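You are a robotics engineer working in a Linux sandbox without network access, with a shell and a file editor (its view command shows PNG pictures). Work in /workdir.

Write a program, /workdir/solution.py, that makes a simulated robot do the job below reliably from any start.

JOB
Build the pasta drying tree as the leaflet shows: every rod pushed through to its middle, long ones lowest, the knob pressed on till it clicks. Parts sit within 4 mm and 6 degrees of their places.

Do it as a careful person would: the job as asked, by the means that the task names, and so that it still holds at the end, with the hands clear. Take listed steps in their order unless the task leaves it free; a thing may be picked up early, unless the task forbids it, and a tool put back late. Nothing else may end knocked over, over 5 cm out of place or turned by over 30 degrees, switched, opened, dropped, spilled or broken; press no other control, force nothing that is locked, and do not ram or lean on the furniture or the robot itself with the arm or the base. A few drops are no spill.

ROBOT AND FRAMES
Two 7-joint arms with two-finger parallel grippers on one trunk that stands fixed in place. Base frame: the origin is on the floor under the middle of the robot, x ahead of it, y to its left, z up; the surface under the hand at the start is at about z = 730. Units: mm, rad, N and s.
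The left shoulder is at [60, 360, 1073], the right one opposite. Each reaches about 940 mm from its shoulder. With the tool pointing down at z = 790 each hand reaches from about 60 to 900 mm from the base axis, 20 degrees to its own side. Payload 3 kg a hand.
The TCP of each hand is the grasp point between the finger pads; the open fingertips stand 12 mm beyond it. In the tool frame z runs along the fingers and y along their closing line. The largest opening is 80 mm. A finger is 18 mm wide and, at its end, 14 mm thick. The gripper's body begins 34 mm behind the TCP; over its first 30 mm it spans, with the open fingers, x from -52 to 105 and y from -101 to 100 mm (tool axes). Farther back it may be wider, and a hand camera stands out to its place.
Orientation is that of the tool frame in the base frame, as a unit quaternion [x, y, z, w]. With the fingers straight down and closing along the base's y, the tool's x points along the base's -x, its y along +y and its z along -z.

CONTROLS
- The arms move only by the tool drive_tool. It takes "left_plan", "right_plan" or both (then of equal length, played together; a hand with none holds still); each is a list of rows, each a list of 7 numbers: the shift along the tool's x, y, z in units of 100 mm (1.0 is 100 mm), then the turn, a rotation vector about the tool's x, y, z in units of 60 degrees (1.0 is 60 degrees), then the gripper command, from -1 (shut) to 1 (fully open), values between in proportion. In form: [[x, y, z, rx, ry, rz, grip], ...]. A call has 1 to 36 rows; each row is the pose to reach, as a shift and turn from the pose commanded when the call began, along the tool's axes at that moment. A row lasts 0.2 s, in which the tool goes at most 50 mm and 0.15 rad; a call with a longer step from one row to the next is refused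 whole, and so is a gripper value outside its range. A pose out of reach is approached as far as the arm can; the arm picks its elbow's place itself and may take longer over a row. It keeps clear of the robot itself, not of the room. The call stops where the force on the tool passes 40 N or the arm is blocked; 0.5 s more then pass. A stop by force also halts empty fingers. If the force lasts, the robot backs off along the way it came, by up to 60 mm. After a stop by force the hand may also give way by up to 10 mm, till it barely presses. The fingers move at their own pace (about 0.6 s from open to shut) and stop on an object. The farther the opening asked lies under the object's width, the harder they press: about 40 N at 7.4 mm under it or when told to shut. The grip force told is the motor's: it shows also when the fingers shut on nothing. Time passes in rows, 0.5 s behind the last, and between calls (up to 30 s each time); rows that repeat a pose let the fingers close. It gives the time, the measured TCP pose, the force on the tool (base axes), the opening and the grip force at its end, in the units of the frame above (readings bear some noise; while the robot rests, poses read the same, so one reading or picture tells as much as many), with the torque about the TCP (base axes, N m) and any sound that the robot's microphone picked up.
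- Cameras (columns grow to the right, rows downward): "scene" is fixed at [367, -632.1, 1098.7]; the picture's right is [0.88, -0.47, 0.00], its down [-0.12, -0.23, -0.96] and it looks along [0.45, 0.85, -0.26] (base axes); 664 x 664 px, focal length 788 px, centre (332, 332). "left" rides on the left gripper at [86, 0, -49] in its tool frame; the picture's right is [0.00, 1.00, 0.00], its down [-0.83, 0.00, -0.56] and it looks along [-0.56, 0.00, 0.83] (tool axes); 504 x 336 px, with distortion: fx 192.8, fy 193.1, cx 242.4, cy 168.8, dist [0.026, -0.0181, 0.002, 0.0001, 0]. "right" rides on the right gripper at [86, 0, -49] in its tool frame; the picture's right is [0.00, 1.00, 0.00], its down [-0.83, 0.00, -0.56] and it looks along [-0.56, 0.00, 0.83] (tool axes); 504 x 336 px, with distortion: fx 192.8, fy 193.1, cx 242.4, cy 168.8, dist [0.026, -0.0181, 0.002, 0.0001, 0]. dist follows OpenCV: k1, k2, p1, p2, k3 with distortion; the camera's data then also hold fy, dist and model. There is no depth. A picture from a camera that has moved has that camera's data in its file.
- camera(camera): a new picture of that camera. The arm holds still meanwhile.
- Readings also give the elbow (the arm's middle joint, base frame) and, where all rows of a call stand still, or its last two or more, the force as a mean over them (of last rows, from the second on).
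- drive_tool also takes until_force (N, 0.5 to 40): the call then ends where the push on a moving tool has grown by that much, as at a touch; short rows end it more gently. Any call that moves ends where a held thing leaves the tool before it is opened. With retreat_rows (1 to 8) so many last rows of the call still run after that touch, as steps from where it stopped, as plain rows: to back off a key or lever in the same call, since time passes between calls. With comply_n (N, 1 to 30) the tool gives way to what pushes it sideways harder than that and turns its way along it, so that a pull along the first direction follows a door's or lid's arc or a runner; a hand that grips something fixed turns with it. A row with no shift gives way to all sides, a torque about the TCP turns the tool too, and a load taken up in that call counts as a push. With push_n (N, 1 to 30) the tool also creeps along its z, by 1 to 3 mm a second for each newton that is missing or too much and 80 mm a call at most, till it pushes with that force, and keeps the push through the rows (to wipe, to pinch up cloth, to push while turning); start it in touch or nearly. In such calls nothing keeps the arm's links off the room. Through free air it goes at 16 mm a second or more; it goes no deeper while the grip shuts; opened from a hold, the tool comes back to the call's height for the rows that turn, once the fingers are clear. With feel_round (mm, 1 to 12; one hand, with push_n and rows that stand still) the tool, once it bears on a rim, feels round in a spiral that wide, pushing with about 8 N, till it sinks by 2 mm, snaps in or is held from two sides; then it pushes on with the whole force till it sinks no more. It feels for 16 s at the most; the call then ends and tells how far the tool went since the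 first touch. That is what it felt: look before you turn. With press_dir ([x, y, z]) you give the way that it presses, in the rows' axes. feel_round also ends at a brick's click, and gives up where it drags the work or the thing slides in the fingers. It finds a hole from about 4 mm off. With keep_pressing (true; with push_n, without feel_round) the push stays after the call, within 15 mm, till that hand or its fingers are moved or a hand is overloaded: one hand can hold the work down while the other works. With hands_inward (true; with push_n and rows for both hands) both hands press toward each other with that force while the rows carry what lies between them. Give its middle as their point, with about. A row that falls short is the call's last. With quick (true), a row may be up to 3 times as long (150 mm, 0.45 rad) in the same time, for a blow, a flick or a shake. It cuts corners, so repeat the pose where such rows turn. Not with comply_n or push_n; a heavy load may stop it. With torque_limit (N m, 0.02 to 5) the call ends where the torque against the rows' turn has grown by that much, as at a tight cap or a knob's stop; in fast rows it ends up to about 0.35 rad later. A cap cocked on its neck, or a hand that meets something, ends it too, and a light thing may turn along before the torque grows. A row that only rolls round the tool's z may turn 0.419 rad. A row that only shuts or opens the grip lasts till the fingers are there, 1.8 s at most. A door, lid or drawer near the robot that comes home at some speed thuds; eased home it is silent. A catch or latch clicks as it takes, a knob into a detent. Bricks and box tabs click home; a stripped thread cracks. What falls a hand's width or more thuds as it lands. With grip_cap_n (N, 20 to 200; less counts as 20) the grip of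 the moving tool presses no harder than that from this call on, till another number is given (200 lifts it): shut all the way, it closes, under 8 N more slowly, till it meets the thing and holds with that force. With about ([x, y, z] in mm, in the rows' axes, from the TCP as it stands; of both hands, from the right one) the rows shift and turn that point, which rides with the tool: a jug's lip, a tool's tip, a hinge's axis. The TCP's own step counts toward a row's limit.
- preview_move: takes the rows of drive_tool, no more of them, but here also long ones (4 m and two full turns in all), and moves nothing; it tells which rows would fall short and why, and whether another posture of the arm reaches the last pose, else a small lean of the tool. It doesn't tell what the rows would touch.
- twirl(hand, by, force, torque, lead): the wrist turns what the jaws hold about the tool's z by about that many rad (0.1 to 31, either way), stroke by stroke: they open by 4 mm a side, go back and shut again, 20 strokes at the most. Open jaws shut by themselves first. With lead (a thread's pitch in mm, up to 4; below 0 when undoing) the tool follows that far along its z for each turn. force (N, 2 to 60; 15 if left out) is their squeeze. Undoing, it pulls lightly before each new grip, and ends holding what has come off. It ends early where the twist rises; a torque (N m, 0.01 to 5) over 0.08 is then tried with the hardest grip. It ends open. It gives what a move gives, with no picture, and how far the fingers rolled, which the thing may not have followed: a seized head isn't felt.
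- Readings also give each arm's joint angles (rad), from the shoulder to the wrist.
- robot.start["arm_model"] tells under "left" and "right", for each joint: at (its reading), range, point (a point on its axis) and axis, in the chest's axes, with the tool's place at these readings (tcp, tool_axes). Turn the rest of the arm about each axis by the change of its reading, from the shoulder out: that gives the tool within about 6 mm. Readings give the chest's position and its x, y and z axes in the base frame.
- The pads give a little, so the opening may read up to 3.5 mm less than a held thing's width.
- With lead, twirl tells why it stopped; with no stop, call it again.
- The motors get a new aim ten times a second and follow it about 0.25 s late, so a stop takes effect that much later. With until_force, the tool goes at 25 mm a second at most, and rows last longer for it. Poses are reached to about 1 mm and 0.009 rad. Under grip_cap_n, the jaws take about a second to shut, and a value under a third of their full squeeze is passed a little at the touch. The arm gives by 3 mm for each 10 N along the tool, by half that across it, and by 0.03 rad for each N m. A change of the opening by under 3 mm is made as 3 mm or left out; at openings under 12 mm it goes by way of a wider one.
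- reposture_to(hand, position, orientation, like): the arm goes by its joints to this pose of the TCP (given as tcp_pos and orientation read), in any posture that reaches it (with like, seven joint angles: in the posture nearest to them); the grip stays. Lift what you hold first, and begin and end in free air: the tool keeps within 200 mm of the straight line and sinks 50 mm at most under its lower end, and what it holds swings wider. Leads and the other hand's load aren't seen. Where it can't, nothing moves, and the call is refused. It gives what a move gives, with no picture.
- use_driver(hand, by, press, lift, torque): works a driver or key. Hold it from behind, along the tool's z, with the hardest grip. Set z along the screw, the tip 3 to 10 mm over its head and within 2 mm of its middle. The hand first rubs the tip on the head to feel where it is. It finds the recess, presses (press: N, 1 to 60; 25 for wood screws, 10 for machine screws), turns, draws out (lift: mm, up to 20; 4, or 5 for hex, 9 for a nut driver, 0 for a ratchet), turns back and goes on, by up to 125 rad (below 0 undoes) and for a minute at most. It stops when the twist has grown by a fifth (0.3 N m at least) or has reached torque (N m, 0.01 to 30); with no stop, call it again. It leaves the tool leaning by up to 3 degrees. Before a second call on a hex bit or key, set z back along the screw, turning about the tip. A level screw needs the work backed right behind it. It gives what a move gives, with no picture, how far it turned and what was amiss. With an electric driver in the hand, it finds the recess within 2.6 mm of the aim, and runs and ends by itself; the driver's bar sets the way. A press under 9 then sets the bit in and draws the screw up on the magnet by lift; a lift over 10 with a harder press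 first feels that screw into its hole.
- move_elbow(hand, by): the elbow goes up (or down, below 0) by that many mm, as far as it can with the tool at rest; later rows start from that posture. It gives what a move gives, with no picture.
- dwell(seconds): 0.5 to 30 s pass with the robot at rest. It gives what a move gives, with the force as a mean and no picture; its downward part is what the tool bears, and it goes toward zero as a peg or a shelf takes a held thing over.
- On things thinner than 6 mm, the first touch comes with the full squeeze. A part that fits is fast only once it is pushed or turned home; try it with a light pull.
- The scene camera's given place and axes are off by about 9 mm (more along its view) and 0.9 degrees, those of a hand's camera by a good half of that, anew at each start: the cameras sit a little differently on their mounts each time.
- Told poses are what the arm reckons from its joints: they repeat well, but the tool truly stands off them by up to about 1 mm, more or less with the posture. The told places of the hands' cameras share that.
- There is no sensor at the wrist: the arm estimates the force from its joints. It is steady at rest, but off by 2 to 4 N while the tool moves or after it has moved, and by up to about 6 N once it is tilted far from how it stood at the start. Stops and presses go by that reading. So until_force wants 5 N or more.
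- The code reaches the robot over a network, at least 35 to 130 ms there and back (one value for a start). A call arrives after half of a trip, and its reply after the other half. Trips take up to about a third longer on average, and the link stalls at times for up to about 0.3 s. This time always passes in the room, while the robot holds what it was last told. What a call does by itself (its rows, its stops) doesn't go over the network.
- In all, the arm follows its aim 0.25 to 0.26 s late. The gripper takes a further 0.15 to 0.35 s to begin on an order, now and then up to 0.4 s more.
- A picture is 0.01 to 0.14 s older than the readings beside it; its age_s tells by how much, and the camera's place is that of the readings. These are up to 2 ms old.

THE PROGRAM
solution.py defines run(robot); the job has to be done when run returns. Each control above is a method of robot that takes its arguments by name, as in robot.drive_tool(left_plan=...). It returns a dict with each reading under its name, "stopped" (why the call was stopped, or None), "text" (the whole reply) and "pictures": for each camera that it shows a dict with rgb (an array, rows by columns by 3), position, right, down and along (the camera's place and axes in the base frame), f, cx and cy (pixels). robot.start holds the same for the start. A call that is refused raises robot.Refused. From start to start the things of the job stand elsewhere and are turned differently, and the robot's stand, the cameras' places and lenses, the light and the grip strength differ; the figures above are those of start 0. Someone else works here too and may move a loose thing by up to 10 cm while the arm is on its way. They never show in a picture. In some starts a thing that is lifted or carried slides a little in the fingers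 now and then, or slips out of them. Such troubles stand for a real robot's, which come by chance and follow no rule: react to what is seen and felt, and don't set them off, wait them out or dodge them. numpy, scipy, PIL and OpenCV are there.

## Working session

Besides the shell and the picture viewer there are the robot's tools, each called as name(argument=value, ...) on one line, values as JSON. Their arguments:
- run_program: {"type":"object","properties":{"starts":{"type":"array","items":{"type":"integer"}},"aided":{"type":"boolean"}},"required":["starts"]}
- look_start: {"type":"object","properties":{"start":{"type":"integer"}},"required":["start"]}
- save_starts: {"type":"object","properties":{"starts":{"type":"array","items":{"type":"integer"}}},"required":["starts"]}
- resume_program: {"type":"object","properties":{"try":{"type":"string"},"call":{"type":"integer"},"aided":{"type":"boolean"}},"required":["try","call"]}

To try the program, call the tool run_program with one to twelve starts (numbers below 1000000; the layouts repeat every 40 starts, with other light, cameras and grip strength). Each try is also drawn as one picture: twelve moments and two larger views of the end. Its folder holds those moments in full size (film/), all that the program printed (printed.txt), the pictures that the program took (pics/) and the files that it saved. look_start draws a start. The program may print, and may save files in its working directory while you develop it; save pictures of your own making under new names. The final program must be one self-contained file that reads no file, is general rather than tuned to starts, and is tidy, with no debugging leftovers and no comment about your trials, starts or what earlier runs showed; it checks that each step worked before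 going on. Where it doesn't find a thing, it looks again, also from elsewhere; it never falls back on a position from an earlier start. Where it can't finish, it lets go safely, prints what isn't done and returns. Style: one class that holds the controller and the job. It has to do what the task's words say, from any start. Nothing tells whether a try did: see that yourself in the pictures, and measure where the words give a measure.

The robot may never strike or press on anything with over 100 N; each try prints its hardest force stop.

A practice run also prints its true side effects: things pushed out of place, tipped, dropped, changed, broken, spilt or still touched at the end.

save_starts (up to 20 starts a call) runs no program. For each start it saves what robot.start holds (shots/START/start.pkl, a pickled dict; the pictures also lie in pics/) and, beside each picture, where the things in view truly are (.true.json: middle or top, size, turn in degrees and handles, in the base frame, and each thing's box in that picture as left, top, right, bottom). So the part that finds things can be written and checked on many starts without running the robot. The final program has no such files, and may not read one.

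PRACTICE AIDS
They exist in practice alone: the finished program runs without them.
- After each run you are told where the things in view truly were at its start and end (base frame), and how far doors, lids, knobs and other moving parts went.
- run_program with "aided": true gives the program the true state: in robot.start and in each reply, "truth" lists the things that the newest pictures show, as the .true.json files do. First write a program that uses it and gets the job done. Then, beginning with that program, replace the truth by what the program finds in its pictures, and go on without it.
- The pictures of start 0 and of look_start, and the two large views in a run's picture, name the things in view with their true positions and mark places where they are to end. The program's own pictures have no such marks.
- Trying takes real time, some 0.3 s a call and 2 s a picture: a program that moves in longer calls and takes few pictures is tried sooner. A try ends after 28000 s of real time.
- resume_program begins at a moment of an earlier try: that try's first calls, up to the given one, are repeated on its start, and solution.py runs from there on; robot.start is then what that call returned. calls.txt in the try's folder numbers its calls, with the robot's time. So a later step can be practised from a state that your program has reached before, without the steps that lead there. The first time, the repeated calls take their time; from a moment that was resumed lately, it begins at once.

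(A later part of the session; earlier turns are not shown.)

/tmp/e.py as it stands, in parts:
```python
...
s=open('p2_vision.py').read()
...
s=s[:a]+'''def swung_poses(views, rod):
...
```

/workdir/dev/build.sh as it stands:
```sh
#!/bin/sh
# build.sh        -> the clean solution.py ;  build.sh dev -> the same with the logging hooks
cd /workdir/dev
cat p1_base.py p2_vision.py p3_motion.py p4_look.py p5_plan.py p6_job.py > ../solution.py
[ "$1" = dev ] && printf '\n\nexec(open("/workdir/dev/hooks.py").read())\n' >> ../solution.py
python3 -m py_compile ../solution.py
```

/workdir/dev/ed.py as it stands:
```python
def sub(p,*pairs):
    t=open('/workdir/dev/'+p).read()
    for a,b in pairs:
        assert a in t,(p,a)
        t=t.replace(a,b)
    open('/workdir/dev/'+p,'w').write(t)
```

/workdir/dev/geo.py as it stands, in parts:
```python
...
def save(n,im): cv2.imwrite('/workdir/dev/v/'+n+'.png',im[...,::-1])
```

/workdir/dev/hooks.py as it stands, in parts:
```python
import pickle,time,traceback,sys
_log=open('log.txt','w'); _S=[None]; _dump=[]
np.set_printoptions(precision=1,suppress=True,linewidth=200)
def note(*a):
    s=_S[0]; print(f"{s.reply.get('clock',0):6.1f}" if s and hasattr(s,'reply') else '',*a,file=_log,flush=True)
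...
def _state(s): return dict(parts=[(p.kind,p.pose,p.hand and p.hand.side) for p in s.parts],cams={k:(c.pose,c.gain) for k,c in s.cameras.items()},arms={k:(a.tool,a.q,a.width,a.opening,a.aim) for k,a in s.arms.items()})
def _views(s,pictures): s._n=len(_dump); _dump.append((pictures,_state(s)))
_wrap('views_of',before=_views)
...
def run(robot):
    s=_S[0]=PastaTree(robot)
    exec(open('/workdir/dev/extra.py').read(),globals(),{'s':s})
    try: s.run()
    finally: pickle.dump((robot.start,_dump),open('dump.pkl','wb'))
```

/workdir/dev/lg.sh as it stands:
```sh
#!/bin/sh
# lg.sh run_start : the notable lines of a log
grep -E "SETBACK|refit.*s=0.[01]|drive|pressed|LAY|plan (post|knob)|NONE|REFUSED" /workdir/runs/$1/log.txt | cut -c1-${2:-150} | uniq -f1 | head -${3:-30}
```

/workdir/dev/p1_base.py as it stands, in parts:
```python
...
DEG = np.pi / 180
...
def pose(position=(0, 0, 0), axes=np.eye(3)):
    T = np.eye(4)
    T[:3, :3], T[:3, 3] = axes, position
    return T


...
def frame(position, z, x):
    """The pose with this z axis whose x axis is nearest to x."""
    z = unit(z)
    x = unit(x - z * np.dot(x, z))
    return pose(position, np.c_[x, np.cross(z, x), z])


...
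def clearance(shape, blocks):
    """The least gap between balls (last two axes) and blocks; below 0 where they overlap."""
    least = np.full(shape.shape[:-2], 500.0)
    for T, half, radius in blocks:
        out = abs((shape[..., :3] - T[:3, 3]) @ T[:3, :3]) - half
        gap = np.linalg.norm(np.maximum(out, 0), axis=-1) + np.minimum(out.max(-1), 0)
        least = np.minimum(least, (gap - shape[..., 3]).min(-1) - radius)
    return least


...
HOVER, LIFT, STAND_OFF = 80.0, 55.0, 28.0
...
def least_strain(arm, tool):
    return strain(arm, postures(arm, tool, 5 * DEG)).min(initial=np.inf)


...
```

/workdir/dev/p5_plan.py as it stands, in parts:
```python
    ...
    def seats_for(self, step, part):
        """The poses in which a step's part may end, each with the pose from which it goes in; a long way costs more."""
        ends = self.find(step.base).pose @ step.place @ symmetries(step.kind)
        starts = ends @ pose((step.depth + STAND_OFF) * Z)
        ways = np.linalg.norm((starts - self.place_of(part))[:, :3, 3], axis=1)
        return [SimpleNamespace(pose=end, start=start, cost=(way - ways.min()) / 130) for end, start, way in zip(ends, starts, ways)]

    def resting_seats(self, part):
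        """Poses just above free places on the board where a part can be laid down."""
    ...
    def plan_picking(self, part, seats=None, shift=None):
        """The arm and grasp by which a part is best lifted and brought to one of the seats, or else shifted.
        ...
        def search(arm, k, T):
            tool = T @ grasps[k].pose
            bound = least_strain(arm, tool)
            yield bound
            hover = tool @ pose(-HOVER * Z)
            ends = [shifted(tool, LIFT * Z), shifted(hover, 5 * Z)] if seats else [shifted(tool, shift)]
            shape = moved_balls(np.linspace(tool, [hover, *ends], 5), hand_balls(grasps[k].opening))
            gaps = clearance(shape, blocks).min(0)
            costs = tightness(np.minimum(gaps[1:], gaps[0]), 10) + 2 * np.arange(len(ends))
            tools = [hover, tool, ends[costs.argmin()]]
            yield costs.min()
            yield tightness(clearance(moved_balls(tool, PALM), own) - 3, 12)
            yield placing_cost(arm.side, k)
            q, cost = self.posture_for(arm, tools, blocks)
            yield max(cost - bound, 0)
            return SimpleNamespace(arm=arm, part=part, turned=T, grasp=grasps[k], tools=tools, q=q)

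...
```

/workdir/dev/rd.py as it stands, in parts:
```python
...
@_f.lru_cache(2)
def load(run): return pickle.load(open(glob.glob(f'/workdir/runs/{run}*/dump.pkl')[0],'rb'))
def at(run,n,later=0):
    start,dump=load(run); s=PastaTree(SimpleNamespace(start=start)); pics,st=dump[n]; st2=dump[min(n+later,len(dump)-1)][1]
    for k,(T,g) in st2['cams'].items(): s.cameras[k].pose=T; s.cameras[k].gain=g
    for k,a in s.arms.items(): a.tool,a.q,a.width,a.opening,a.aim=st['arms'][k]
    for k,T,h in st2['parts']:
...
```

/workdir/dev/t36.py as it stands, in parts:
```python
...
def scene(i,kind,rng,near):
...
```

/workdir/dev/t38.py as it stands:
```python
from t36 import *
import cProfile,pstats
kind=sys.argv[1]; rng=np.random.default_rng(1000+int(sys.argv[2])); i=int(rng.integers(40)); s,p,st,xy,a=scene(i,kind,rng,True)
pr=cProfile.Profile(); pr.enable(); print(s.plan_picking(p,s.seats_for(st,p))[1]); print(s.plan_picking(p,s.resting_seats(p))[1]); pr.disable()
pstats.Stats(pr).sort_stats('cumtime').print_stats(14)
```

```bash
cd /workdir/dev; PYTHONPATH=. python3 - <<'E'
from ed import sub
sub('p1_base.py',
('''    least = np.full(shape.shape[:-2], 500.0)
    for T, half, radius in blocks:
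        out = abs((shape[..., :3] - T[:3, 3]) @ T[:3, :3]) - half
        gap = np.linalg.norm(np.maximum(out, 0), axis=-1) + np.minimum(out.max(-1), 0)
        least = np.minimum(least, (gap - shape[..., 3]).min(-1) - radius)
    return least
''','''    centres = np.ascontiguousarray(shape.reshape(-1, 4)[:, :3].T)
    least = np.full(centres.shape[1], 500.0)
    for T, half, radius in blocks:
        out = abs(T[:3, :3].T @ (centres - T[:3, 3:])) - half[:, None]
        least = np.minimum(least, np.sqrt((np.maximum(out, 0) ** 2).sum(0)) + np.minimum(out.max(0), 0) - radius)
    return (least.reshape(shape.shape[:-1]) - shape[..., 3]).min(-1)
'''))
sub('p5_plan.py',
('''            bound = least_strain(arm, tool)
            yield bound
            hover = tool @ pose(-HOVER * Z)
''','''            bound = least_strain(arm, tool)
            yield bound
            hover = tool @ pose(-HOVER * Z)
'''))
E
python3 t38.py knob 0 | cut -c1-120 | grep -v "^$" | head -14
```

```text
inf
13.968789003734136
         16821026 function calls (16820780 primitive calls) in 35.384 seconds
   Ordered by: cumulative time
   List reduced from 207 to 14 due to restriction <14>
   ncalls  tottime  percall  cumtime  percall filename:lineno(function)
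        2    0.184    0.092   35.023   17.511 <string>:1433(plan_picking)
     48/2    0.118    0.002   34.712   17.356 <string>:406(cheapest)
64789/64597    0.042    0.000   34.248    0.001 {built-in method builtins.next}
   106161    0.560    0.000   34.213    0.000 <string>:1448(search)
    41900    0.109    0.000   17.212    0.000 <string>:402(least_strain)
    24013   10.338    0.000   13.456    0.001 <string>:254(clearance)
    41918    4.543    0.000   11.763    0.000 <string>:161(postures)
    42012    1.315    0.000    5.273    0.000 <string>:204(strain)
```

```bash
cd /workdir/dev; cat > t39.py <<'E'
from t36 import *
rng=np.random.default_rng(1); s,p,st,xy,a=scene(13,'knob',rng,True)
for a in eval(sys.argv[1]):
    p.pose=frame((721,279,757.6),(np.cos(a*DEG),np.sin(a*DEG),-.085),Z)@pose(-20.5*Z)
    t=time.time(); plan,c=s.plan_picking(p,s.seats_for(st,p)); how='direct'
    if plan is None: plan,c=s.plan_picking(p,s.resting_seats(p)); how='move'
    print(a,how if plan else 'NONE',f'c{c:.1f} {time.time()-t:.0f}s',plan and (plan.tools[1][:3,2],(plan.tools[2]-plan.tools[1])[:3,3]),flush=True)
E
(python3 t39.py "range(0,180,45)" > v/a.txt &  python3 t39.py "range(180,360,45)" > v/b.txt; wait); cat v/a.txt v/b.txt; ./build.sh dev
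```

```text
0 move c13.4 23s (array([-0.05, -0.82, -0.57]), array([ 3.89, 65.53, 50.72]))
45 move c13.5 22s (array([ 0.24, -0.53, -0.82]), array([-19.12,  42.14,  70.26]))
90 direct c5.7 2s (array([-0.01, -0.71, -0.71]), array([ 0.62, 56.43, 61.71]))
135 direct c7.6 3s (array([ 0.57, -0.58, -0.58]), array([ 0.,  0., 55.]))
180 move c12.7 25s (array([ 0.06, -0.71, -0.7 ]), array([-4.79, 56.57, 61.37]))
225 move c14.9 24s (array([ 0.32, -0.67, -0.67]), array([ 0.,  0., 55.]))
270 move c12.5 22s (array([-0.01, -0.71, -0.71]), array([ 0.52, 56.71, 61.43]))
315 move c18.6 23s (array([-0.04, -0.73, -0.68]), array([ 3.43, 58.37, 59.6 ]))
```

run_program(starts=[203,204,218,220,221,222,224,225,226,228], aided=true)

```text
start 203: the program did not end by itself; ended at 286 s after 255 calls; force stops 0; side effects: pt rod3 is still touched; picture: runs/036_start203/film.png
truly, at the start (base frame, mm): marble foot middle [729.0, 59.0, 757.0], turned -84.0 degrees; drying tree post middle [826.0, 179.0, 865.0], turned -99.0 degrees; long drying rod middle [760.0, -215.0, 759.0], turned 6.0 degrees; long drying rod middle [746.0, -95.0, 759.0], turned 6.0 degrees; medium drying rod middle [768.0, -294.0, 759.0], turned 6.0 degrees; medium drying rod middle [755.0, -175.0, 759.0], turned 6.0 degrees; short drying rod middle [751.0, -135.0, 759.0], turned 6.0 degrees; short drying rod middle [764.0, -254.0, 759.0], turned 6.0 degrees; top knob middle [621.0, 65.0, 757.0], turned -25.0 degrees; black work board middle [730.0, 49.0, 746.0], turned -84.0 degrees
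truly, at the end (base frame, mm): marble foot middle [729.0, 59.0, 757.0], turned -84.0 degrees; drying tree post middle [729.0, 59.0, 871.0], turned -84.0 degrees; long drying rod middle [729.0, 59.0, 873.0], turned 6.0 degrees; long drying rod middle [729.0, 59.0, 851.0], turned 96.0 degrees; medium drying rod middle [729.0, 59.0, 895.0], turned 96.0 degrees; medium drying rod middle [575.0, 42.0, 919.0], turned 6.0 degrees; short drying rod middle [751.0, -135.0, 759.0], turned 6.0 degrees; short drying rod middle [764.0, -254.0, 759.0], turned 6.0 degrees; top knob middle [597.0, 244.0, 757.0], turned -114.0 degrees; black work board middle [730.0, 49.0, 746.0], turned -84.0 degrees

start 204: the program ran to its end; ended at 502 s after 425 calls; force stops 0; side effects: none; picture: runs/036_start204/film.png
truly, at the start (base frame, mm): marble foot middle [750.0, 80.0, 757.0], turned -89.0 degrees; drying tree post middle [877.0, 205.0, 758.0], turned 4.0 degrees; long drying rod middle [757.0, -195.0, 759.0], turned 1.0 degrees; long drying rod middle [754.0, -75.0, 759.0], turned 1.0 degrees; medium drying rod middle [758.0, -275.0, 759.0], turned 1.0 degrees; medium drying rod middle [756.0, -155.0, 759.0], turned 1.0 degrees; short drying rod middle [755.0, -115.0, 759.0], turned 1.0 degrees; short drying rod middle [758.0, -235.0, 759.0], turned 1.0 degrees; top knob middle [648.0, 244.0, 757.0], turned -83.0 degrees; black work board middle [751.0, 70.0, 746.0], turned -89.0 degrees
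truly, at the end (base frame, mm): marble foot middle [750.0, 80.0, 757.0], turned -89.0 degrees; drying tree post middle [751.0, 80.0, 871.0], turned 91.0 degrees; long drying rod middle [751.0, 79.0, 873.0], turned 1.0 degrees; long drying rod middle [750.0, 79.0, 851.0], turned 92.0 degrees; medium drying rod middle [750.0, 80.0, 895.0], turned 91.0 degrees; medium drying rod middle [750.0, 79.0, 917.0], turned 1.0 degrees; short drying rod middle [750.0, 79.0, 939.0], turned 91.0 degrees; short drying rod middle [751.0, 80.0, 961.0], turned 1.0 degrees; top knob middle [751.0, 80.0, 1003.0], turned 105.0 degrees
The drying tree is built.

start 218: the program ran to its end; ended at 532 s after 439 calls; force stops 2, the hardest at 40 N; side effects: none; picture: runs/036_start218/film.png
truly, at the start (base frame, mm): marble foot middle [732.0, 61.0, 757.0], turned -88.0 degrees; drying tree post middle [804.0, 308.0, 758.0], turned -81.0 degrees; long drying rod middle [741.0, -214.0, 759.0], turned 2.0 degrees; long drying rod middle [737.0, -94.0, 759.0], turned 2.0 degrees; medium drying rod middle [744.0, -294.0, 759.0], turned 2.0 degrees; medium drying rod middle [740.0, -174.0, 759.0], turned 2.0 degrees; short drying rod middle [738.0, -134.0, 759.0], turned 2.0 degrees; short drying rod middle [742.0, -254.0, 759.0], turned 2.0 degrees; top knob middle [616.0, 142.0, 757.0], turned 161.0 degrees; black work board middle [732.0, 51.0, 746.0], turned -88.0 degrees
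truly, at the end (base frame, mm): marble foot middle [732.0, 61.0, 757.0], turned -88.0 degrees; drying tree post middle [732.0, 61.0, 871.0], turned 92.0 degrees; long drying rod middle [731.0, 60.0, 851.0], turned 92.0 degrees; long drying rod middle [731.0, 60.0, 873.0], turned 2.0 degrees; medium drying rod middle [731.0, 61.0, 895.0], turned 92.0 degrees; medium drying rod middle [731.0, 60.0, 917.0], turned 2.0 degrees; short drying rod middle [731.0, 61.0, 939.0], turned 92.0 degrees; short drying rod middle [731.0, 60.0, 961.0], turned 2.0 degrees; top knob middle [732.0, 61.0, 1003.0], turned 106.0 degrees
The drying tree is built.

start 220: the program ran to its end; ended at 514 s after 448 calls; force stops 0; side effects: none; picture: runs/036_start220/film.png
truly, at the start (base frame, mm): marble foot middle [726.0, -30.0, 757.0], turned -93.0 degrees; drying tree post middle [773.0, 232.0, 758.0], turned -97.0 degrees; long drying rod middle [713.0, -305.0, 759.0], turned -3.0 degrees; long drying rod middle [718.0, -185.0, 759.0], turned -3.0 degrees; medium drying rod middle [709.0, -385.0, 759.0], turned -3.0 degrees; medium drying rod middle [715.0, -265.0, 759.0], turned -3.0 degrees; short drying rod middle [717.0, -225.0, 759.0], turned -3.0 degrees; short drying rod middle [711.0, -345.0, 759.0], turned -3.0 degrees; top knob middle [631.0, 235.0, 757.0], turned 89.0 degrees; black work board middle [725.0, -40.0, 746.0], turned -93.0 degrees
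truly, at the end (base frame, mm): marble foot middle [726.0, -30.0, 757.0], turned -93.0 degrees; drying tree post middle [726.0, -30.0, 871.0], turned 87.0 degrees; long drying rod middle [725.0, -30.0, 873.0], turned -3.0 degrees; long drying rod middle [726.0, -30.0, 851.0], turned 87.0 degrees; medium drying rod middle [725.0, -29.0, 895.0], turned 87.0 degrees; medium drying rod middle [725.0, -31.0, 917.0], turned -3.0 degrees; short drying rod middle [725.0, -31.0, 961.0], turned -2.0 degrees; short drying rod middle [726.0, -30.0, 939.0], turned 88.0 degrees; top knob middle [726.0, -30.0, 1003.0], turned 95.0 degrees
The drying tree is built.

start 221: the program ran to its end; ended at 592 s after 471 calls; force stops 0; side effects: none; picture: runs/036_start221/film.png
truly, at the start (base frame, mm): marble foot middle [740.0, 79.0, 757.0], turned -93.0 degrees; drying tree post middle [851.0, 276.0, 758.0], turned 33.0 degrees; long drying rod middle [727.0, -196.0, 759.0], turned -3.0 degrees; long drying rod middle [733.0, -76.0, 759.0], turned -3.0 degrees; medium drying rod middle [724.0, -276.0, 759.0], turned -3.0 degrees; medium drying rod middle [729.0, -156.0, 759.0], turned -3.0 degrees; short drying rod middle [731.0, -116.0, 759.0], turned -3.0 degrees; short drying rod middle [726.0, -236.0, 759.0], turned -3.0 degrees; top knob middle [631.0, 216.0, 757.0], turned 47.0 degrees; black work board middle [739.0, 69.0, 746.0], turned -93.0 degrees
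truly, at the end (base frame, mm): marble foot middle [740.0, 79.0, 757.0], turned -93.0 degrees; drying tree post middle [740.0, 79.0, 871.0], turned 87.0 degrees; long drying rod middle [740.0, 78.0, 873.0], turned -3.0 degrees; long drying rod middle [739.0, 79.0, 851.0], turned 87.0 degrees; medium drying rod middle [739.0, 79.0, 895.0], turned 87.0 degrees; medium drying rod middle [739.0, 78.0, 917.0], turned -2.0 degrees; short drying rod middle [739.0, 79.0, 961.0], turned -3.0 degrees; short drying rod middle [739.0, 79.0, 939.0], turned 87.0 degrees; top knob middle [740.0, 79.0, 1003.0], turned 110.0 degrees
Setback: there is no clear way for the right arm; looking again.
The drying tree is built.

start 222: the program ran to its end; ended at 535 s after 438 calls; force stops 0; side effects: none; picture: runs/036_start222/film.png
truly, at the start (base frame, mm): marble foot middle [733.0, 86.0, 757.0], turned -91.0 degrees; drying tree post middle [780.0, 441.0, 758.0], turned 81.0 degrees; long drying rod middle [730.0, -189.0, 759.0], turned -1.0 degrees; long drying rod middle [732.0, -69.0, 759.0], turned -1.0 degrees; medium drying rod middle [729.0, -269.0, 759.0], turned -1.0 degrees; medium drying rod middle [731.0, -149.0, 759.0], turned -1.0 degrees; short drying rod middle [731.0, -109.0, 759.0], turned -1.0 degrees; short drying rod middle [730.0, -229.0, 759.0], turned -1.0 degrees; top knob middle [616.0, 150.0, 757.0], turned 83.0 degrees; black work board middle [733.0, 76.0, 746.0], turned -91.0 degrees
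truly, at the end (base frame, mm): marble foot middle [734.0, 86.0, 757.0], turned -91.0 degrees; drying tree post middle [734.0, 86.0, 871.0], turned 89.0 degrees; long drying rod middle [734.0, 85.0, 873.0], turned -1.0 degrees; long drying rod middle [733.0, 86.0, 851.0], turned 89.0 degrees; medium drying rod middle [733.0, 86.0, 895.0], turned 89.0 degrees; medium drying rod middle [734.0, 86.0, 917.0], turned -1.0 degrees; short drying rod middle [734.0, 85.0, 961.0], turned -1.0 degrees; short drying rod middle [733.0, 86.0, 939.0], turned 89.0 degrees; top knob middle [734.0, 86.0, 1003.0], turned 106.0 degrees
The drying tree is built.

start 224: the program ran to its end; ended at 514 s after 423 calls; force stops 0; side effects: none; picture: runs/036_start224/film.png
truly, at the start (base frame, mm): marble foot middle [738.0, 10.0, 757.0], turned -93.0 degrees; drying tree post middle [814.0, 133.0, 758.0], turned 73.0 degrees; long drying rod middle [724.0, -265.0, 759.0], turned -3.0 degrees; long drying rod middle [730.0, -145.0, 759.0], turned -3.0 degrees; medium drying rod middle [720.0, -345.0, 759.0], turned -3.0 degrees; medium drying rod middle [726.0, -225.0, 759.0], turned -3.0 degrees; short drying rod middle [728.0, -185.0, 759.0], turned -3.0 degrees; short drying rod middle [722.0, -305.0, 759.0], turned -3.0 degrees; top knob middle [758.0, 285.0, 757.0], turned -114.0 degrees; black work board middle [737.0, 0.0, 746.0], turned -93.0 degrees
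truly, at the end (base frame, mm): marble foot middle [738.0, 10.0, 757.0], turned -93.0 degrees; drying tree post middle [738.0, 10.0, 871.0], turned 87.0 degrees; long drying rod middle [738.0, 10.0, 851.0], turned 87.0 degrees; long drying rod middle [738.0, 9.0, 873.0], turned -3.0 degrees; medium drying rod middle [738.0, 10.0, 895.0], turned 87.0 degrees; medium drying rod middle [738.0, 9.0, 917.0], turned -3.0 degrees; short drying rod middle [739.0, 9.0, 961.0], turned -3.0 degrees; short drying rod middle [737.0, 11.0, 939.0], turned 87.0 degrees; top knob middle [738.0, 10.0, 1003.0], turned 66.0 degrees
The drying tree is built.

start 225: the program ran to its end; ended at 527 s after 426 calls; force stops 0; side effects: none; picture: runs/036_start225/film.png
truly, at the start (base frame, mm): marble foot middle [746.0, 108.0, 757.0], turned -88.0 degrees; drying tree post middle [811.0, 233.0, 758.0], turned -104.0 degrees; long drying rod middle [754.0, -167.0, 759.0], turned 2.0 degrees; long drying rod middle [750.0, -47.0, 759.0], turned 2.0 degrees; medium drying rod middle [756.0, -247.0, 759.0], turned 2.0 degrees; medium drying rod middle [753.0, -127.0, 759.0], turned 2.0 degrees; short drying rod middle [752.0, -87.0, 759.0], turned 2.0 degrees; short drying rod middle [755.0, -207.0, 759.0], turned 2.0 degrees; top knob middle [674.0, 436.0, 757.0], turned -56.0 degrees; black work board middle [746.0, 98.0, 746.0], turned -88.0 degrees
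truly, at the end (base frame, mm): marble foot middle [746.0, 108.0, 757.0], turned -88.0 degrees; drying tree post middle [746.0, 108.0, 871.0], turned 92.0 degrees; long drying rod middle [744.0, 107.0, 873.0], turned 2.0 degrees; long drying rod middle [746.0, 107.0, 851.0], turned 92.0 degrees; medium drying rod middle [745.0, 108.0, 895.0], turned 92.0 degrees; medium drying rod middle [746.0, 108.0, 917.0], turned 2.0 degrees; short drying rod middle [746.0, 107.0, 961.0], turned 2.0 degrees; short drying rod middle [745.0, 108.0, 939.0], turned 92.0 degrees; top knob middle [746.0, 108.0, 1003.0], turned 108.0 degrees
The drying tree is built.

start 226: the program ran to its end; ended at 476 s after 422 calls; force stops 0; side effects: none; picture: runs/036_start226/film.png
truly, at the start (base frame, mm): marble foot middle [756.0, 80.0, 757.0], turned -90.0 degrees; drying tree post middle [832.0, 319.0, 758.0], turned -149.0 degrees; long drying rod middle [755.0, -195.0, 759.0], turned 0.0 degrees; long drying rod middle [756.0, -75.0, 759.0], turned 0.0 degrees; medium drying rod middle [755.0, -275.0, 759.0], turned 0.0 degrees; medium drying rod middle [756.0, -155.0, 759.0], turned 0.0 degrees; short drying rod middle [756.0, -115.0, 759.0], turned 0.0 degrees; short drying rod middle [755.0, -235.0, 759.0], turned 0.0 degrees; top knob middle [708.0, 299.0, 757.0], turned 161.0 degrees; black work board middle [756.0, 70.0, 746.0], turned -90.0 degrees
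truly, at the end (base frame, mm): marble foot middle [756.0, 80.0, 757.0], turned -90.0 degrees; drying tree post middle [756.0, 81.0, 871.0], turned 90.0 degrees; long drying rod middle [756.0, 80.0, 873.0], turned 0.0 degrees; long drying rod middle [756.0, 80.0, 851.0], turned 90.0 degrees; medium drying rod middle [757.0, 81.0, 895.0], turned 90.0 degrees; medium drying rod middle [756.0, 80.0, 917.0], turned 0.0 degrees; short drying rod middle [757.0, 80.0, 961.0], turned 0.0 degrees; short drying rod middle [757.0, 80.0, 939.0], turned 90.0 degrees; top knob middle [756.0, 81.0, 1003.0], turned 107.0 degrees
The drying tree is built.

start 228: the program ran to its end; ended at 692 s after 545 calls; force stops 0; side effects: none; picture: runs/036_start228/film.png
truly, at the start (base frame, mm): marble foot middle [813.0, 86.0, 757.0], turned -93.0 degrees; drying tree post middle [866.0, 328.0, 758.0], turned -85.0 degrees; long drying rod middle [798.0, -189.0, 759.0], turned -3.0 degrees; long drying rod middle [805.0, -69.0, 759.0], turned -3.0 degrees; medium drying rod middle [794.0, -269.0, 759.0], turned -3.0 degrees; medium drying rod middle [800.0, -149.0, 759.0], turned -3.0 degrees; short drying rod middle [802.0, -109.0, 759.0], turned -3.0 degrees; short drying rod middle [796.0, -229.0, 759.0], turned -3.0 degrees; top knob middle [791.0, 426.0, 757.0], turned -92.0 degrees; black work board middle [812.0, 76.0, 746.0], turned -93.0 degrees
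truly, at the end (base frame, mm): marble foot middle [813.0, 86.0, 757.0], turned -93.0 degrees; drying tree post middle [813.0, 86.0, 871.0], turned 87.0 degrees; long drying rod middle [813.0, 86.0, 873.0], turned -3.0 degrees; long drying rod middle [813.0, 85.0, 851.0], turned 87.0 degrees; medium drying rod middle [813.0, 86.0, 895.0], turned 87.0 degrees; medium drying rod middle [812.0, 86.0, 917.0], turned -3.0 degrees; short drying rod middle [813.0, 86.0, 939.0], turned 87.0 degrees; short drying rod middle [814.0, 86.0, 961.0], turned -3.0 degrees; top knob middle [813.0, 86.0, 1003.0], turned 68.0 degrees
Setback: the green part did not come up; looking again.
Setback: the right arm stopped on its way: stopped (right hand): the held thing left the tool; the commanded pose is now the measured one; looking again.
The drying tree is built.
```

```bash
cd /workdir/runs; ls -la 036_start203; cat 036_start203/printed.txt; tail -8 036_start203/log.txt | cut -c1-200; tail -4 036_start203/calls.txt; cd ../dev; for s in 218 221 228; do echo == $s; ./lg.sh 036_start$s 190; done; free -m
```

```text
total 1372
drwxr-xr-x  4 agent agent    4096 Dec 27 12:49 .
drwxr-xr-x 95 agent agent    4096 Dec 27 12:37 ..
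-rw-r--r--  1 agent agent    5241 Jan  1  1970 calls.txt
drwxr-xr-x  2 agent agent    4096 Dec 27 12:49 film
-rw-r--r--  1 agent agent 1268628 Jan  1  1970 film.png
-rw-r--r--  1 agent agent    7970 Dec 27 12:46 log.txt
drwxr-xr-x  2 agent agent   12288 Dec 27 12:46 pics
-rw-r--r--  1 agent agent       0 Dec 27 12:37 printed.txt
-rw-r--r--  1 agent agent   94125 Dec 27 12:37 solution.py
 260.9  meas#49 out=0.2 tip [-0.8  0.6] ang=0.19 s 0.54/114 0.51/62 0.59/44 0.42/111 0.64/136 0.52/62 base [728.8  58.4 896.8] F 
 260.9 DO a yellow rod into bore 4
 260.9 plan yellow right at81 tilt15 cam+1 lean0 op28 c1.2 0s at [ 675.  -184.5  762.1]
 265.5  refit#50 yellow  s=0.50 n=222 moved [-0.1 -0.6 -0.5] [-0.  0. -0.]
 268.3  refit#51 yellow  s=0.51 n=199 moved [-0.1 -0.1 -1.1] [0. 0. 0.]
 272.5  took w 8.8 err [ 1.5 -0.3 -0.8]
 274.1  refit#52 yellow held s=0.43 n=119 moved [0.7 0.  0.8] [-0.1  0.6 -0. ]
 278.4  route 0s [[757, -175, 815], [631, -83, 810], [588, -34, 822], [570, -29, 870], [576, 41, 918]]
252 280.1 s reposture_to
253 281.0 s reposture_to
254 282.4 s reposture_to
255 286.3 s reposture_to
== 218
  30.8 plan knob left at27 tilt10 cam+1 lean-0 op49 c2.6 1s at [608.8 143.9 761.4]
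  30.8 plan post left at106 tilt-0 cam+1 lean1 op50 c1.8 1s at [796.7 308.4 765.5]
 210.5  drive right False stopped in row 5 (right hand): the force on the tool passed its limit at 40 N (the reading [] F [-0.1  1.   1.3] left 1.3 w 27.8 []
 259.7  drive right False stopped in row 5 (right hand): the force on the tool passed its limit at 40 N (the reading [] F [-0.1 -0.7 -0.1] left 1.4 w 27.8 []
 407.2 plan knob left at27 tilt10 cam+1 lean-0 op49 c2.6 1s at [608.8 143.9 761.4]
 465.9  drive left True None ['heard: snap'] F [-1.3  1.2 13.4] left 6.4 w 29.4 []
== 221
  25.3 plan knob left at26 tilt-0 cam+1 lean-0 op49 c3.4 1s at [634.3 219.3 761. ]
  25.3 plan post left at104 tilt-15 cam+1 lean-1 op50 c4.4 1s at [854.5 271.2 765.3]
  98.4  drive left False stopped in row 2 (left hand): it sank and bears again, or is held from two sides; the comm [] F [-0.3 -1.2  6.8] left 15.8 w 31.9 []
 386.1 plan knob left at26 tilt-0 cam+1 lean-0 op49 c3.4 1s at [634.3 219.3 761. ]
 422.1 SETBACK there is no clear way for the right arm ['do', 'enter', 'watch', 'take_viewpoint', 'travel']
 431.3 LAY DOWN
 442.6  drive left False stopped in row 7 (left hand): the force on the tool changed by as much as was asked; the c [] F [ 0.1 -2.4  0.1] left 3.0 w 29.2 []
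 480.1 plan knob left at27 tilt10 cam+1 lean-0 op49 c3.5 0s at [646.  403.7 761.6]
 538.2  drive left True None ['heard: snap'] F [-2.2 -0.3 24.6] left 8.6 w 29.4 []
== 228
  30.1 plan knob left at27 tilt10 cam+1 lean1 op49 c3.4 1s at [790.6 419.4 763.9]
  30.1 plan post left at187 tilt15 cam+1 lean0 op50 c4.8 1s at [778.8 321.1 764.9]
 103.5  drive left False stopped in row 2 (left hand): it sank and bears again, or is held from two sides; the comm [] F [-1.5  1.2 -0.1] left 15.4 w 31.9 []
 197.8  drive right False stopped in row 5 (right hand): the held thing left the tool; the commanded pose is now the [] F [-1.5 -1.  -0.8] left 0.5 w 0.0 []
 197.8 SETBACK the green part did not come up ['do', 'fetch', 'lift']
 243.1  refit#43 green  s=0.19 n=396 moved [-8.6  0.4  0.2] [ 3.2 -0.5 -0. ]
 267.4 SETBACK the right arm stopped on its way: stopped (right hand): the held thing left the tool; the commanded pose is now the measured one ['do', 'enter', 'approach', 'travel']
 317.4  refit#53 green  s=0.11 n=595 moved [ 2.7 -4.6 -3.1] [-1.9  0.8 -0. ]
 586.5 plan knob left at27 tilt10 cam+1 lean1 op49 c2.9 1s at [794.1 417.9 761.5]
 632.1  drive left True None ['heard: snap'] F [-3.1  1.4 14.6] left 8.9 w 29.6 []
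               total        used        free      shared  buff/cache   available
Mem:            3984         391        2838          13         994        3593
Swap:              0           0           0
```

```bash
cd /workdir/dev; PYTHONPATH=. python3 - <<'E'
from ed import sub
sub('hooks.py',
("_S=[None]; _dump=[]","_S=[None]; _dump=open('dump2.pkl','wb'); _N=[0]"),
("s._n=len(_dump); _dump.append((pictures,_state(s)))","s._n=_N[0]; _N[0]+=1; pickle.dump((pictures,_state(s)),_dump); _dump.flush()"),
("""    try: s.run()
    finally: pickle.dump((robot.start,_dump),open('dump.pkl','wb'))""","""    pickle.dump(robot.start,_dump); s.run()
    import resource; note('maxrss',resource.getrusage(resource.RUSAGE_SELF).ru_maxrss>>10)"""))
sub('rd.py',("def load(run): return pickle.load(open(glob.glob(f'/workdir/runs/{run}*/dump.pkl')[0],'rb'))",
"""def load(run):
    p=glob.glob(f'/workdir/runs/{run}*/dump*.pkl')[0]; f=open(p,'rb'); a=pickle.load(f); d=[]
    if not p.endswith('2.pkl'): return a
    while f.peek(1): d.append(pickle.load(f))
    return a,d"""))
E
grep -B6 -A3 "limit at 40" ../runs/036_start218/log.txt | cut -c1-210; grep -E "^(1[0-9][0-9]|2[0-9][0-9]) (20[5-9]|21[0-2])\." ../runs/036_start218/calls.txt | tr '\n' ';'
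```

```text
 201.2  meas#35 out=0.1 tip [-0.  -0.3] ang=0.18 s 0.39/122 0.59/70 0.57/122 0.43/206 0.26/55 0.53/171 base [732.2  62.1 874.1] F 
 201.2 DO a yellow rod into bore 3
 201.2 plan yellow right at81 tilt15 cam+1 lean0 op28 c1.1 0s at [ 659.8 -176.5  761.8]
 201.2 plan yellow right at81 tilt15 cam+1 lean0 op28 c0.9 0s at [ 664.  -297.2  762.1]
 204.5  refit#36 yellow  s=0.47 n=296 moved [-1.   1.5 -2.2] [0.1 0.  0. ]
 207.4  refit#37 yellow  s=0.44 n=266 moved [-0.2  0.4 -1.4] [0.1 0.  0. ]
 210.5  drive right False stopped in row 5 (right hand): the force on the tool passed its limit at 40 N (the reading [] F [-0.1  1.   1.3] left 1.3 w 27.8 []
 211.9  took w 9.1 err [3.  2.1 0. ]
 213.5  refit#38 yellow held s=0.49 n=193 moved [ 0.1 -0.1  2.3] [-0.2  0.7 -0. ]
 219.5  route 0s [[745, -293, 814], [764, -142, 878], [737, -92, 897]]
--
 244.1  meas#46 out=-0.6 tip [-0.4  0.5] ang=0.06 s 0.50/83 0.57/59 0.37/24 0.40/74 0.63/47 0.52/83 base [731.4  62.1 896.4] F [0.4 0.  1.6]
 248.0  meas#47 out=-0.7 tip [-1.   0.2] ang=0.11 s 0.49/114 0.55/61 0.48/78 0.41/74 0.66/148 0.58/180 base [731.5  61.8 896.6] F 
 248.0 DO a yellow rod into bore 4
 248.0 plan yellow right at81 tilt15 cam+1 lean0 op28 c1.1 0s at [ 659.8 -176.5  761.8]
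 253.7  refit#48 yellow  s=0.44 n=284 moved [-0.2  0.4 -0.4] [-0.2 -0.1  0. ]
 256.6  refit#49 yellow  s=0.43 n=271 moved [-0.4  0.7 -2.7] [0.2 0.1 0. ]
 259.7  drive right False stopped in row 5 (right hand): the force on the tool passed its limit at 40 N (the reading [] F [-0.1 -0.7 -0.1] left 1.4 w 27.8 []
 261.1  took w 9.1 err [2.8 1.  0.8]
 262.7  refit#50 yellow held s=0.41 n=186 moved [-0.7 -0.1  2.4] [-0.3  0.9 -0. ]
 268.1  route 0s [[741, -172, 815], [586, -101, 836], [578, 56, 918]]
167 207.4 s drive_tool;168 207.6 s camera;169 207.7 s camera;170 207.8 s camera;171 210.5 s drive_tool;172 211.9 s drive_tool;
```

```bash
cd /workdir/dev; python3 - <<'E'
from rd import *
for n in (37,38,49):
    s,V=at('036_start218',n,0); a=s.arms['right']; print(n,a.q,a.low,a.high,a.aim[:3,3],a.aim[:3,2],a.aim[:3,0])
    print([ (p.kind,p.pose[:3,3]) for p in s.parts if p.kind in('yellow','board')])
s,V=at('036_start218',37,1); s2,_=at('036_start218',37,0); a=s2.arms['right']
rod=min((p for p in s.parts if p.kind=='yellow'),key=lambda p:p.pose[1,3]); print(rod.pose)
E
cat > ../solution.py <<'E'
def run(robot):
    r=robot.drive_tool(right_plan=[[0,0,.08*(k+1),0,0,0,28/40-1] for k in range(5)],until_force=12)
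    print(r['text'])
    robot.camera(camera='right'); robot.camera(camera='scene'); robot.camera(camera='left')
E
```

```text
37 [ 0.11  0.55 -0.01  2.19 -0.08  0.13  0.14] [-2.82 -1.69 -2.82  0.14 -2.82 -0.54 -3.61] [2.82 1.69 2.82 3.   2.82 3.08 2.04] [ 655.67 -296.02  799.72] [ 0.26  0.01 -0.97] [-0.96 -0.04 -0.26]
[('board', array([732.36,  50.94, 741.86])), ('yellow', array([ 740.51, -173.62,  759.18])), ('yellow', array([ 746.83, -292.62,  758.39]))]
38 [ 0.11  0.53 -0.01  2.16 -0.07  0.19  0.14] [-2.82 -1.69 -2.82  0.14 -2.82 -0.54 -3.61] [2.82 1.69 2.82 3.   2.82 3.08 2.04] [ 667.  -295.1  817.1] [ 0.26  0.01 -0.97] [-0.97 -0.03 -0.26]
[('board', array([732.36,  50.94, 741.86])), ('yellow', array([ 740.51, -173.62,  759.18])), ('yellow', array([-77.27,   0.  ,  23.71]))]
49 [ 0.37  0.58 -0.07  2.12 -0.17  0.19  0.44] [-2.82 -1.69 -2.82  0.14 -2.82 -0.54 -3.61] [2.82 1.69 2.82 3.   2.82 3.08 2.04] [ 649.62 -176.21  800.08] [ 0.26  0.01 -0.96] [-0.96 -0.03 -0.26]
[('board', array([732.36,  50.94, 741.86])), ('yellow', array([ 740.91, -173.19,  759.01])), ('yellow', array([731.07,  62.52, 895.65]))]
[[  -0.     -0.04   -1.    740.51]
 [  -0.      1.     -0.04 -173.62]
 [   1.      0.     -0.    759.18]
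 [   0.      0.      0.      1.  ]]
```

resume_program(try="036_start218", call=167, aided=true)

```text
start 218: the program ran to its end; ended at 210 s after 4 calls; force stops 0; side effects: none; picture: runs/037_start218/film.png
truly, at the start (base frame, mm): marble foot middle [732.0, 61.0, 757.0], turned -88.0 degrees; drying tree post middle [804.0, 308.0, 758.0], turned -81.0 degrees; long drying rod middle [741.0, -214.0, 759.0], turned 2.0 degrees; long drying rod middle [737.0, -94.0, 759.0], turned 2.0 degrees; medium drying rod middle [744.0, -294.0, 759.0], turned 2.0 degrees; medium drying rod middle [740.0, -174.0, 759.0], turned 2.0 degrees; short drying rod middle [738.0, -134.0, 759.0], turned 2.0 degrees; short drying rod middle [742.0, -254.0, 759.0], turned 2.0 degrees; top knob middle [616.0, 142.0, 757.0], turned 161.0 degrees; black work board middle [732.0, 51.0, 746.0], turned -88.0 degrees
truly, at the end (base frame, mm): marble foot middle [732.0, 61.0, 757.0], turned -88.0 degrees; drying tree post middle [732.0, 61.0, 871.0], turned 92.0 degrees; long drying rod middle [731.0, 60.0, 851.0], turned 92.0 degrees; long drying rod middle [731.0, 60.0, 873.0], turned 2.0 degrees; medium drying rod middle [744.0, -294.0, 759.0], turned 2.0 degrees; medium drying rod middle [740.0, -174.0, 759.0], turned 2.0 degrees; short drying rod middle [738.0, -134.0, 759.0], turned 2.0 degrees; short drying rod middle [742.0, -254.0, 759.0], turned 2.0 degrees; top knob middle [615.0, 147.0, 757.0], turned 90.0 degrees; black work board middle [732.0, 51.0, 746.0], turned -88.0 degrees; drying tree leaflet middle [1075.0, 124.0, 863.0], turned -99.0 degrees
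clock: 209.7
left_tcp_pos: [733.3, 165.9, 930.3]
left_orientation: [0.009, 0.855, -0.495, -0.154]
left_wrist_force: [-0.6, 1.0, -1.7]
left_wrist_torque: [-0.47, 0.25, 0.1]
left_gripper_width: 49.9
left_finger_force: 0.1
left_joint angles: [-0.302, 0.908, 0.496, 1.347, 0.681, 1.342, -0.236]
left_elbow: [351.9, 410.2, 1211.0]
right_tcp_pos: [666.1, -296.1, 761.1]
right_orientation: [-0.018, 0.991, 0.003, 0.131]
right_wrist_force: [0.8, 0.3, 0.9]
right_wrist_torque: [-0.09, 0.19, 0.15]
right_gripper_width: 27.8
right_finger_force: 0.1
right_joint angles: [0.112, 0.668, -0.014, 2.121, -0.079, 0.091, 0.141]
right_elbow: [319.3, -332.1, 1270.0]
right joints allow a turn about the tool's z of: [2.793, -4.538]
chest position: [0.0, -0.0, 1073.1]
chest axes: [[1.0, 0.0, 0.0], [0.0, 1.0, 0.0], [0.0, 0.0, 1.0]]
```

```bash
cd /workdir; cat > solution.py <<'E'
def run(robot):
    print(robot.start['stopped'], robot.start['right_tcp_pos'])
    robot.camera(camera='right'); robot.camera(camera='scene'); robot.camera(camera='left')
E
```

```text
(no output)
```

resume_program(try="036_start218", call=171, aided=true)

```text
start 218: the program ran to its end; ended at 211 s after 3 calls; force stops 1, the hardest at 40 N; side effects: none; picture: runs/038_start218/film.png
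truly, at the start (base frame, mm): marble foot middle [732.0, 61.0, 757.0], turned -88.0 degrees; drying tree post middle [804.0, 308.0, 758.0], turned -81.0 degrees; long drying rod middle [741.0, -214.0, 759.0], turned 2.0 degrees; long drying rod middle [737.0, -94.0, 759.0], turned 2.0 degrees; medium drying rod middle [744.0, -294.0, 759.0], turned 2.0 degrees; medium drying rod middle [740.0, -174.0, 759.0], turned 2.0 degrees; short drying rod middle [738.0, -134.0, 759.0], turned 2.0 degrees; short drying rod middle [742.0, -254.0, 759.0], turned 2.0 degrees; top knob middle [616.0, 142.0, 757.0], turned 161.0 degrees; black work board middle [732.0, 51.0, 746.0], turned -88.0 degrees
truly, at the end (base frame, mm): marble foot middle [732.0, 61.0, 757.0], turned -88.0 degrees; drying tree post middle [732.0, 61.0, 871.0], turned 92.0 degrees; long drying rod middle [731.0, 60.0, 851.0], turned 92.0 degrees; long drying rod middle [732.0, 60.0, 873.0], turned 2.0 degrees; medium drying rod middle [744.0, -294.0, 759.0], turned 2.0 degrees; medium drying rod middle [740.0, -174.0, 759.0], turned 2.0 degrees; short drying rod middle [738.0, -134.0, 759.0], turned 2.0 degrees; short drying rod middle [743.0, -254.0, 759.0], turned 2.0 degrees; top knob middle [615.0, 147.0, 757.0], turned 90.0 degrees; black work board middle [732.0, 51.0, 746.0], turned -88.0 degrees; drying tree leaflet middle [1075.0, 124.0, 863.0], turned -99.0 degrees
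stopped in row 5 (right hand): the force on the tool passed its limit at 40 N (the readings are from after the stop); the commanded pose is now the measured one [667.1, -295.1, 762.0]
```

```bash
cd /workdir; ls runs/038_start218/pics; python3 - <<'E'
from PIL import Image
import glob
f=sorted(glob.glob('runs/038_start218/pics/*right.png'))[-1]; a=Image.open(f).convert('RGB').crop((130,60,380,260)).resize((875,700),Image.BICUBIC)
f=sorted(glob.glob('runs/038_start218/pics/*scene.png'))[-1]; b=Image.open(f).convert('RGB').crop((360,370,620,600)).resize((791,700),Image.BICUBIC)
W=Image.new('RGB',(1666,700)); W.paste(a,(0,0)); W.paste(b,(875,0)); W.save('dev/v/m.png')
E
```

```text
197_right.json
197_right.png
198_scene.json
198_scene.png
199_left.json
199_left.png
```

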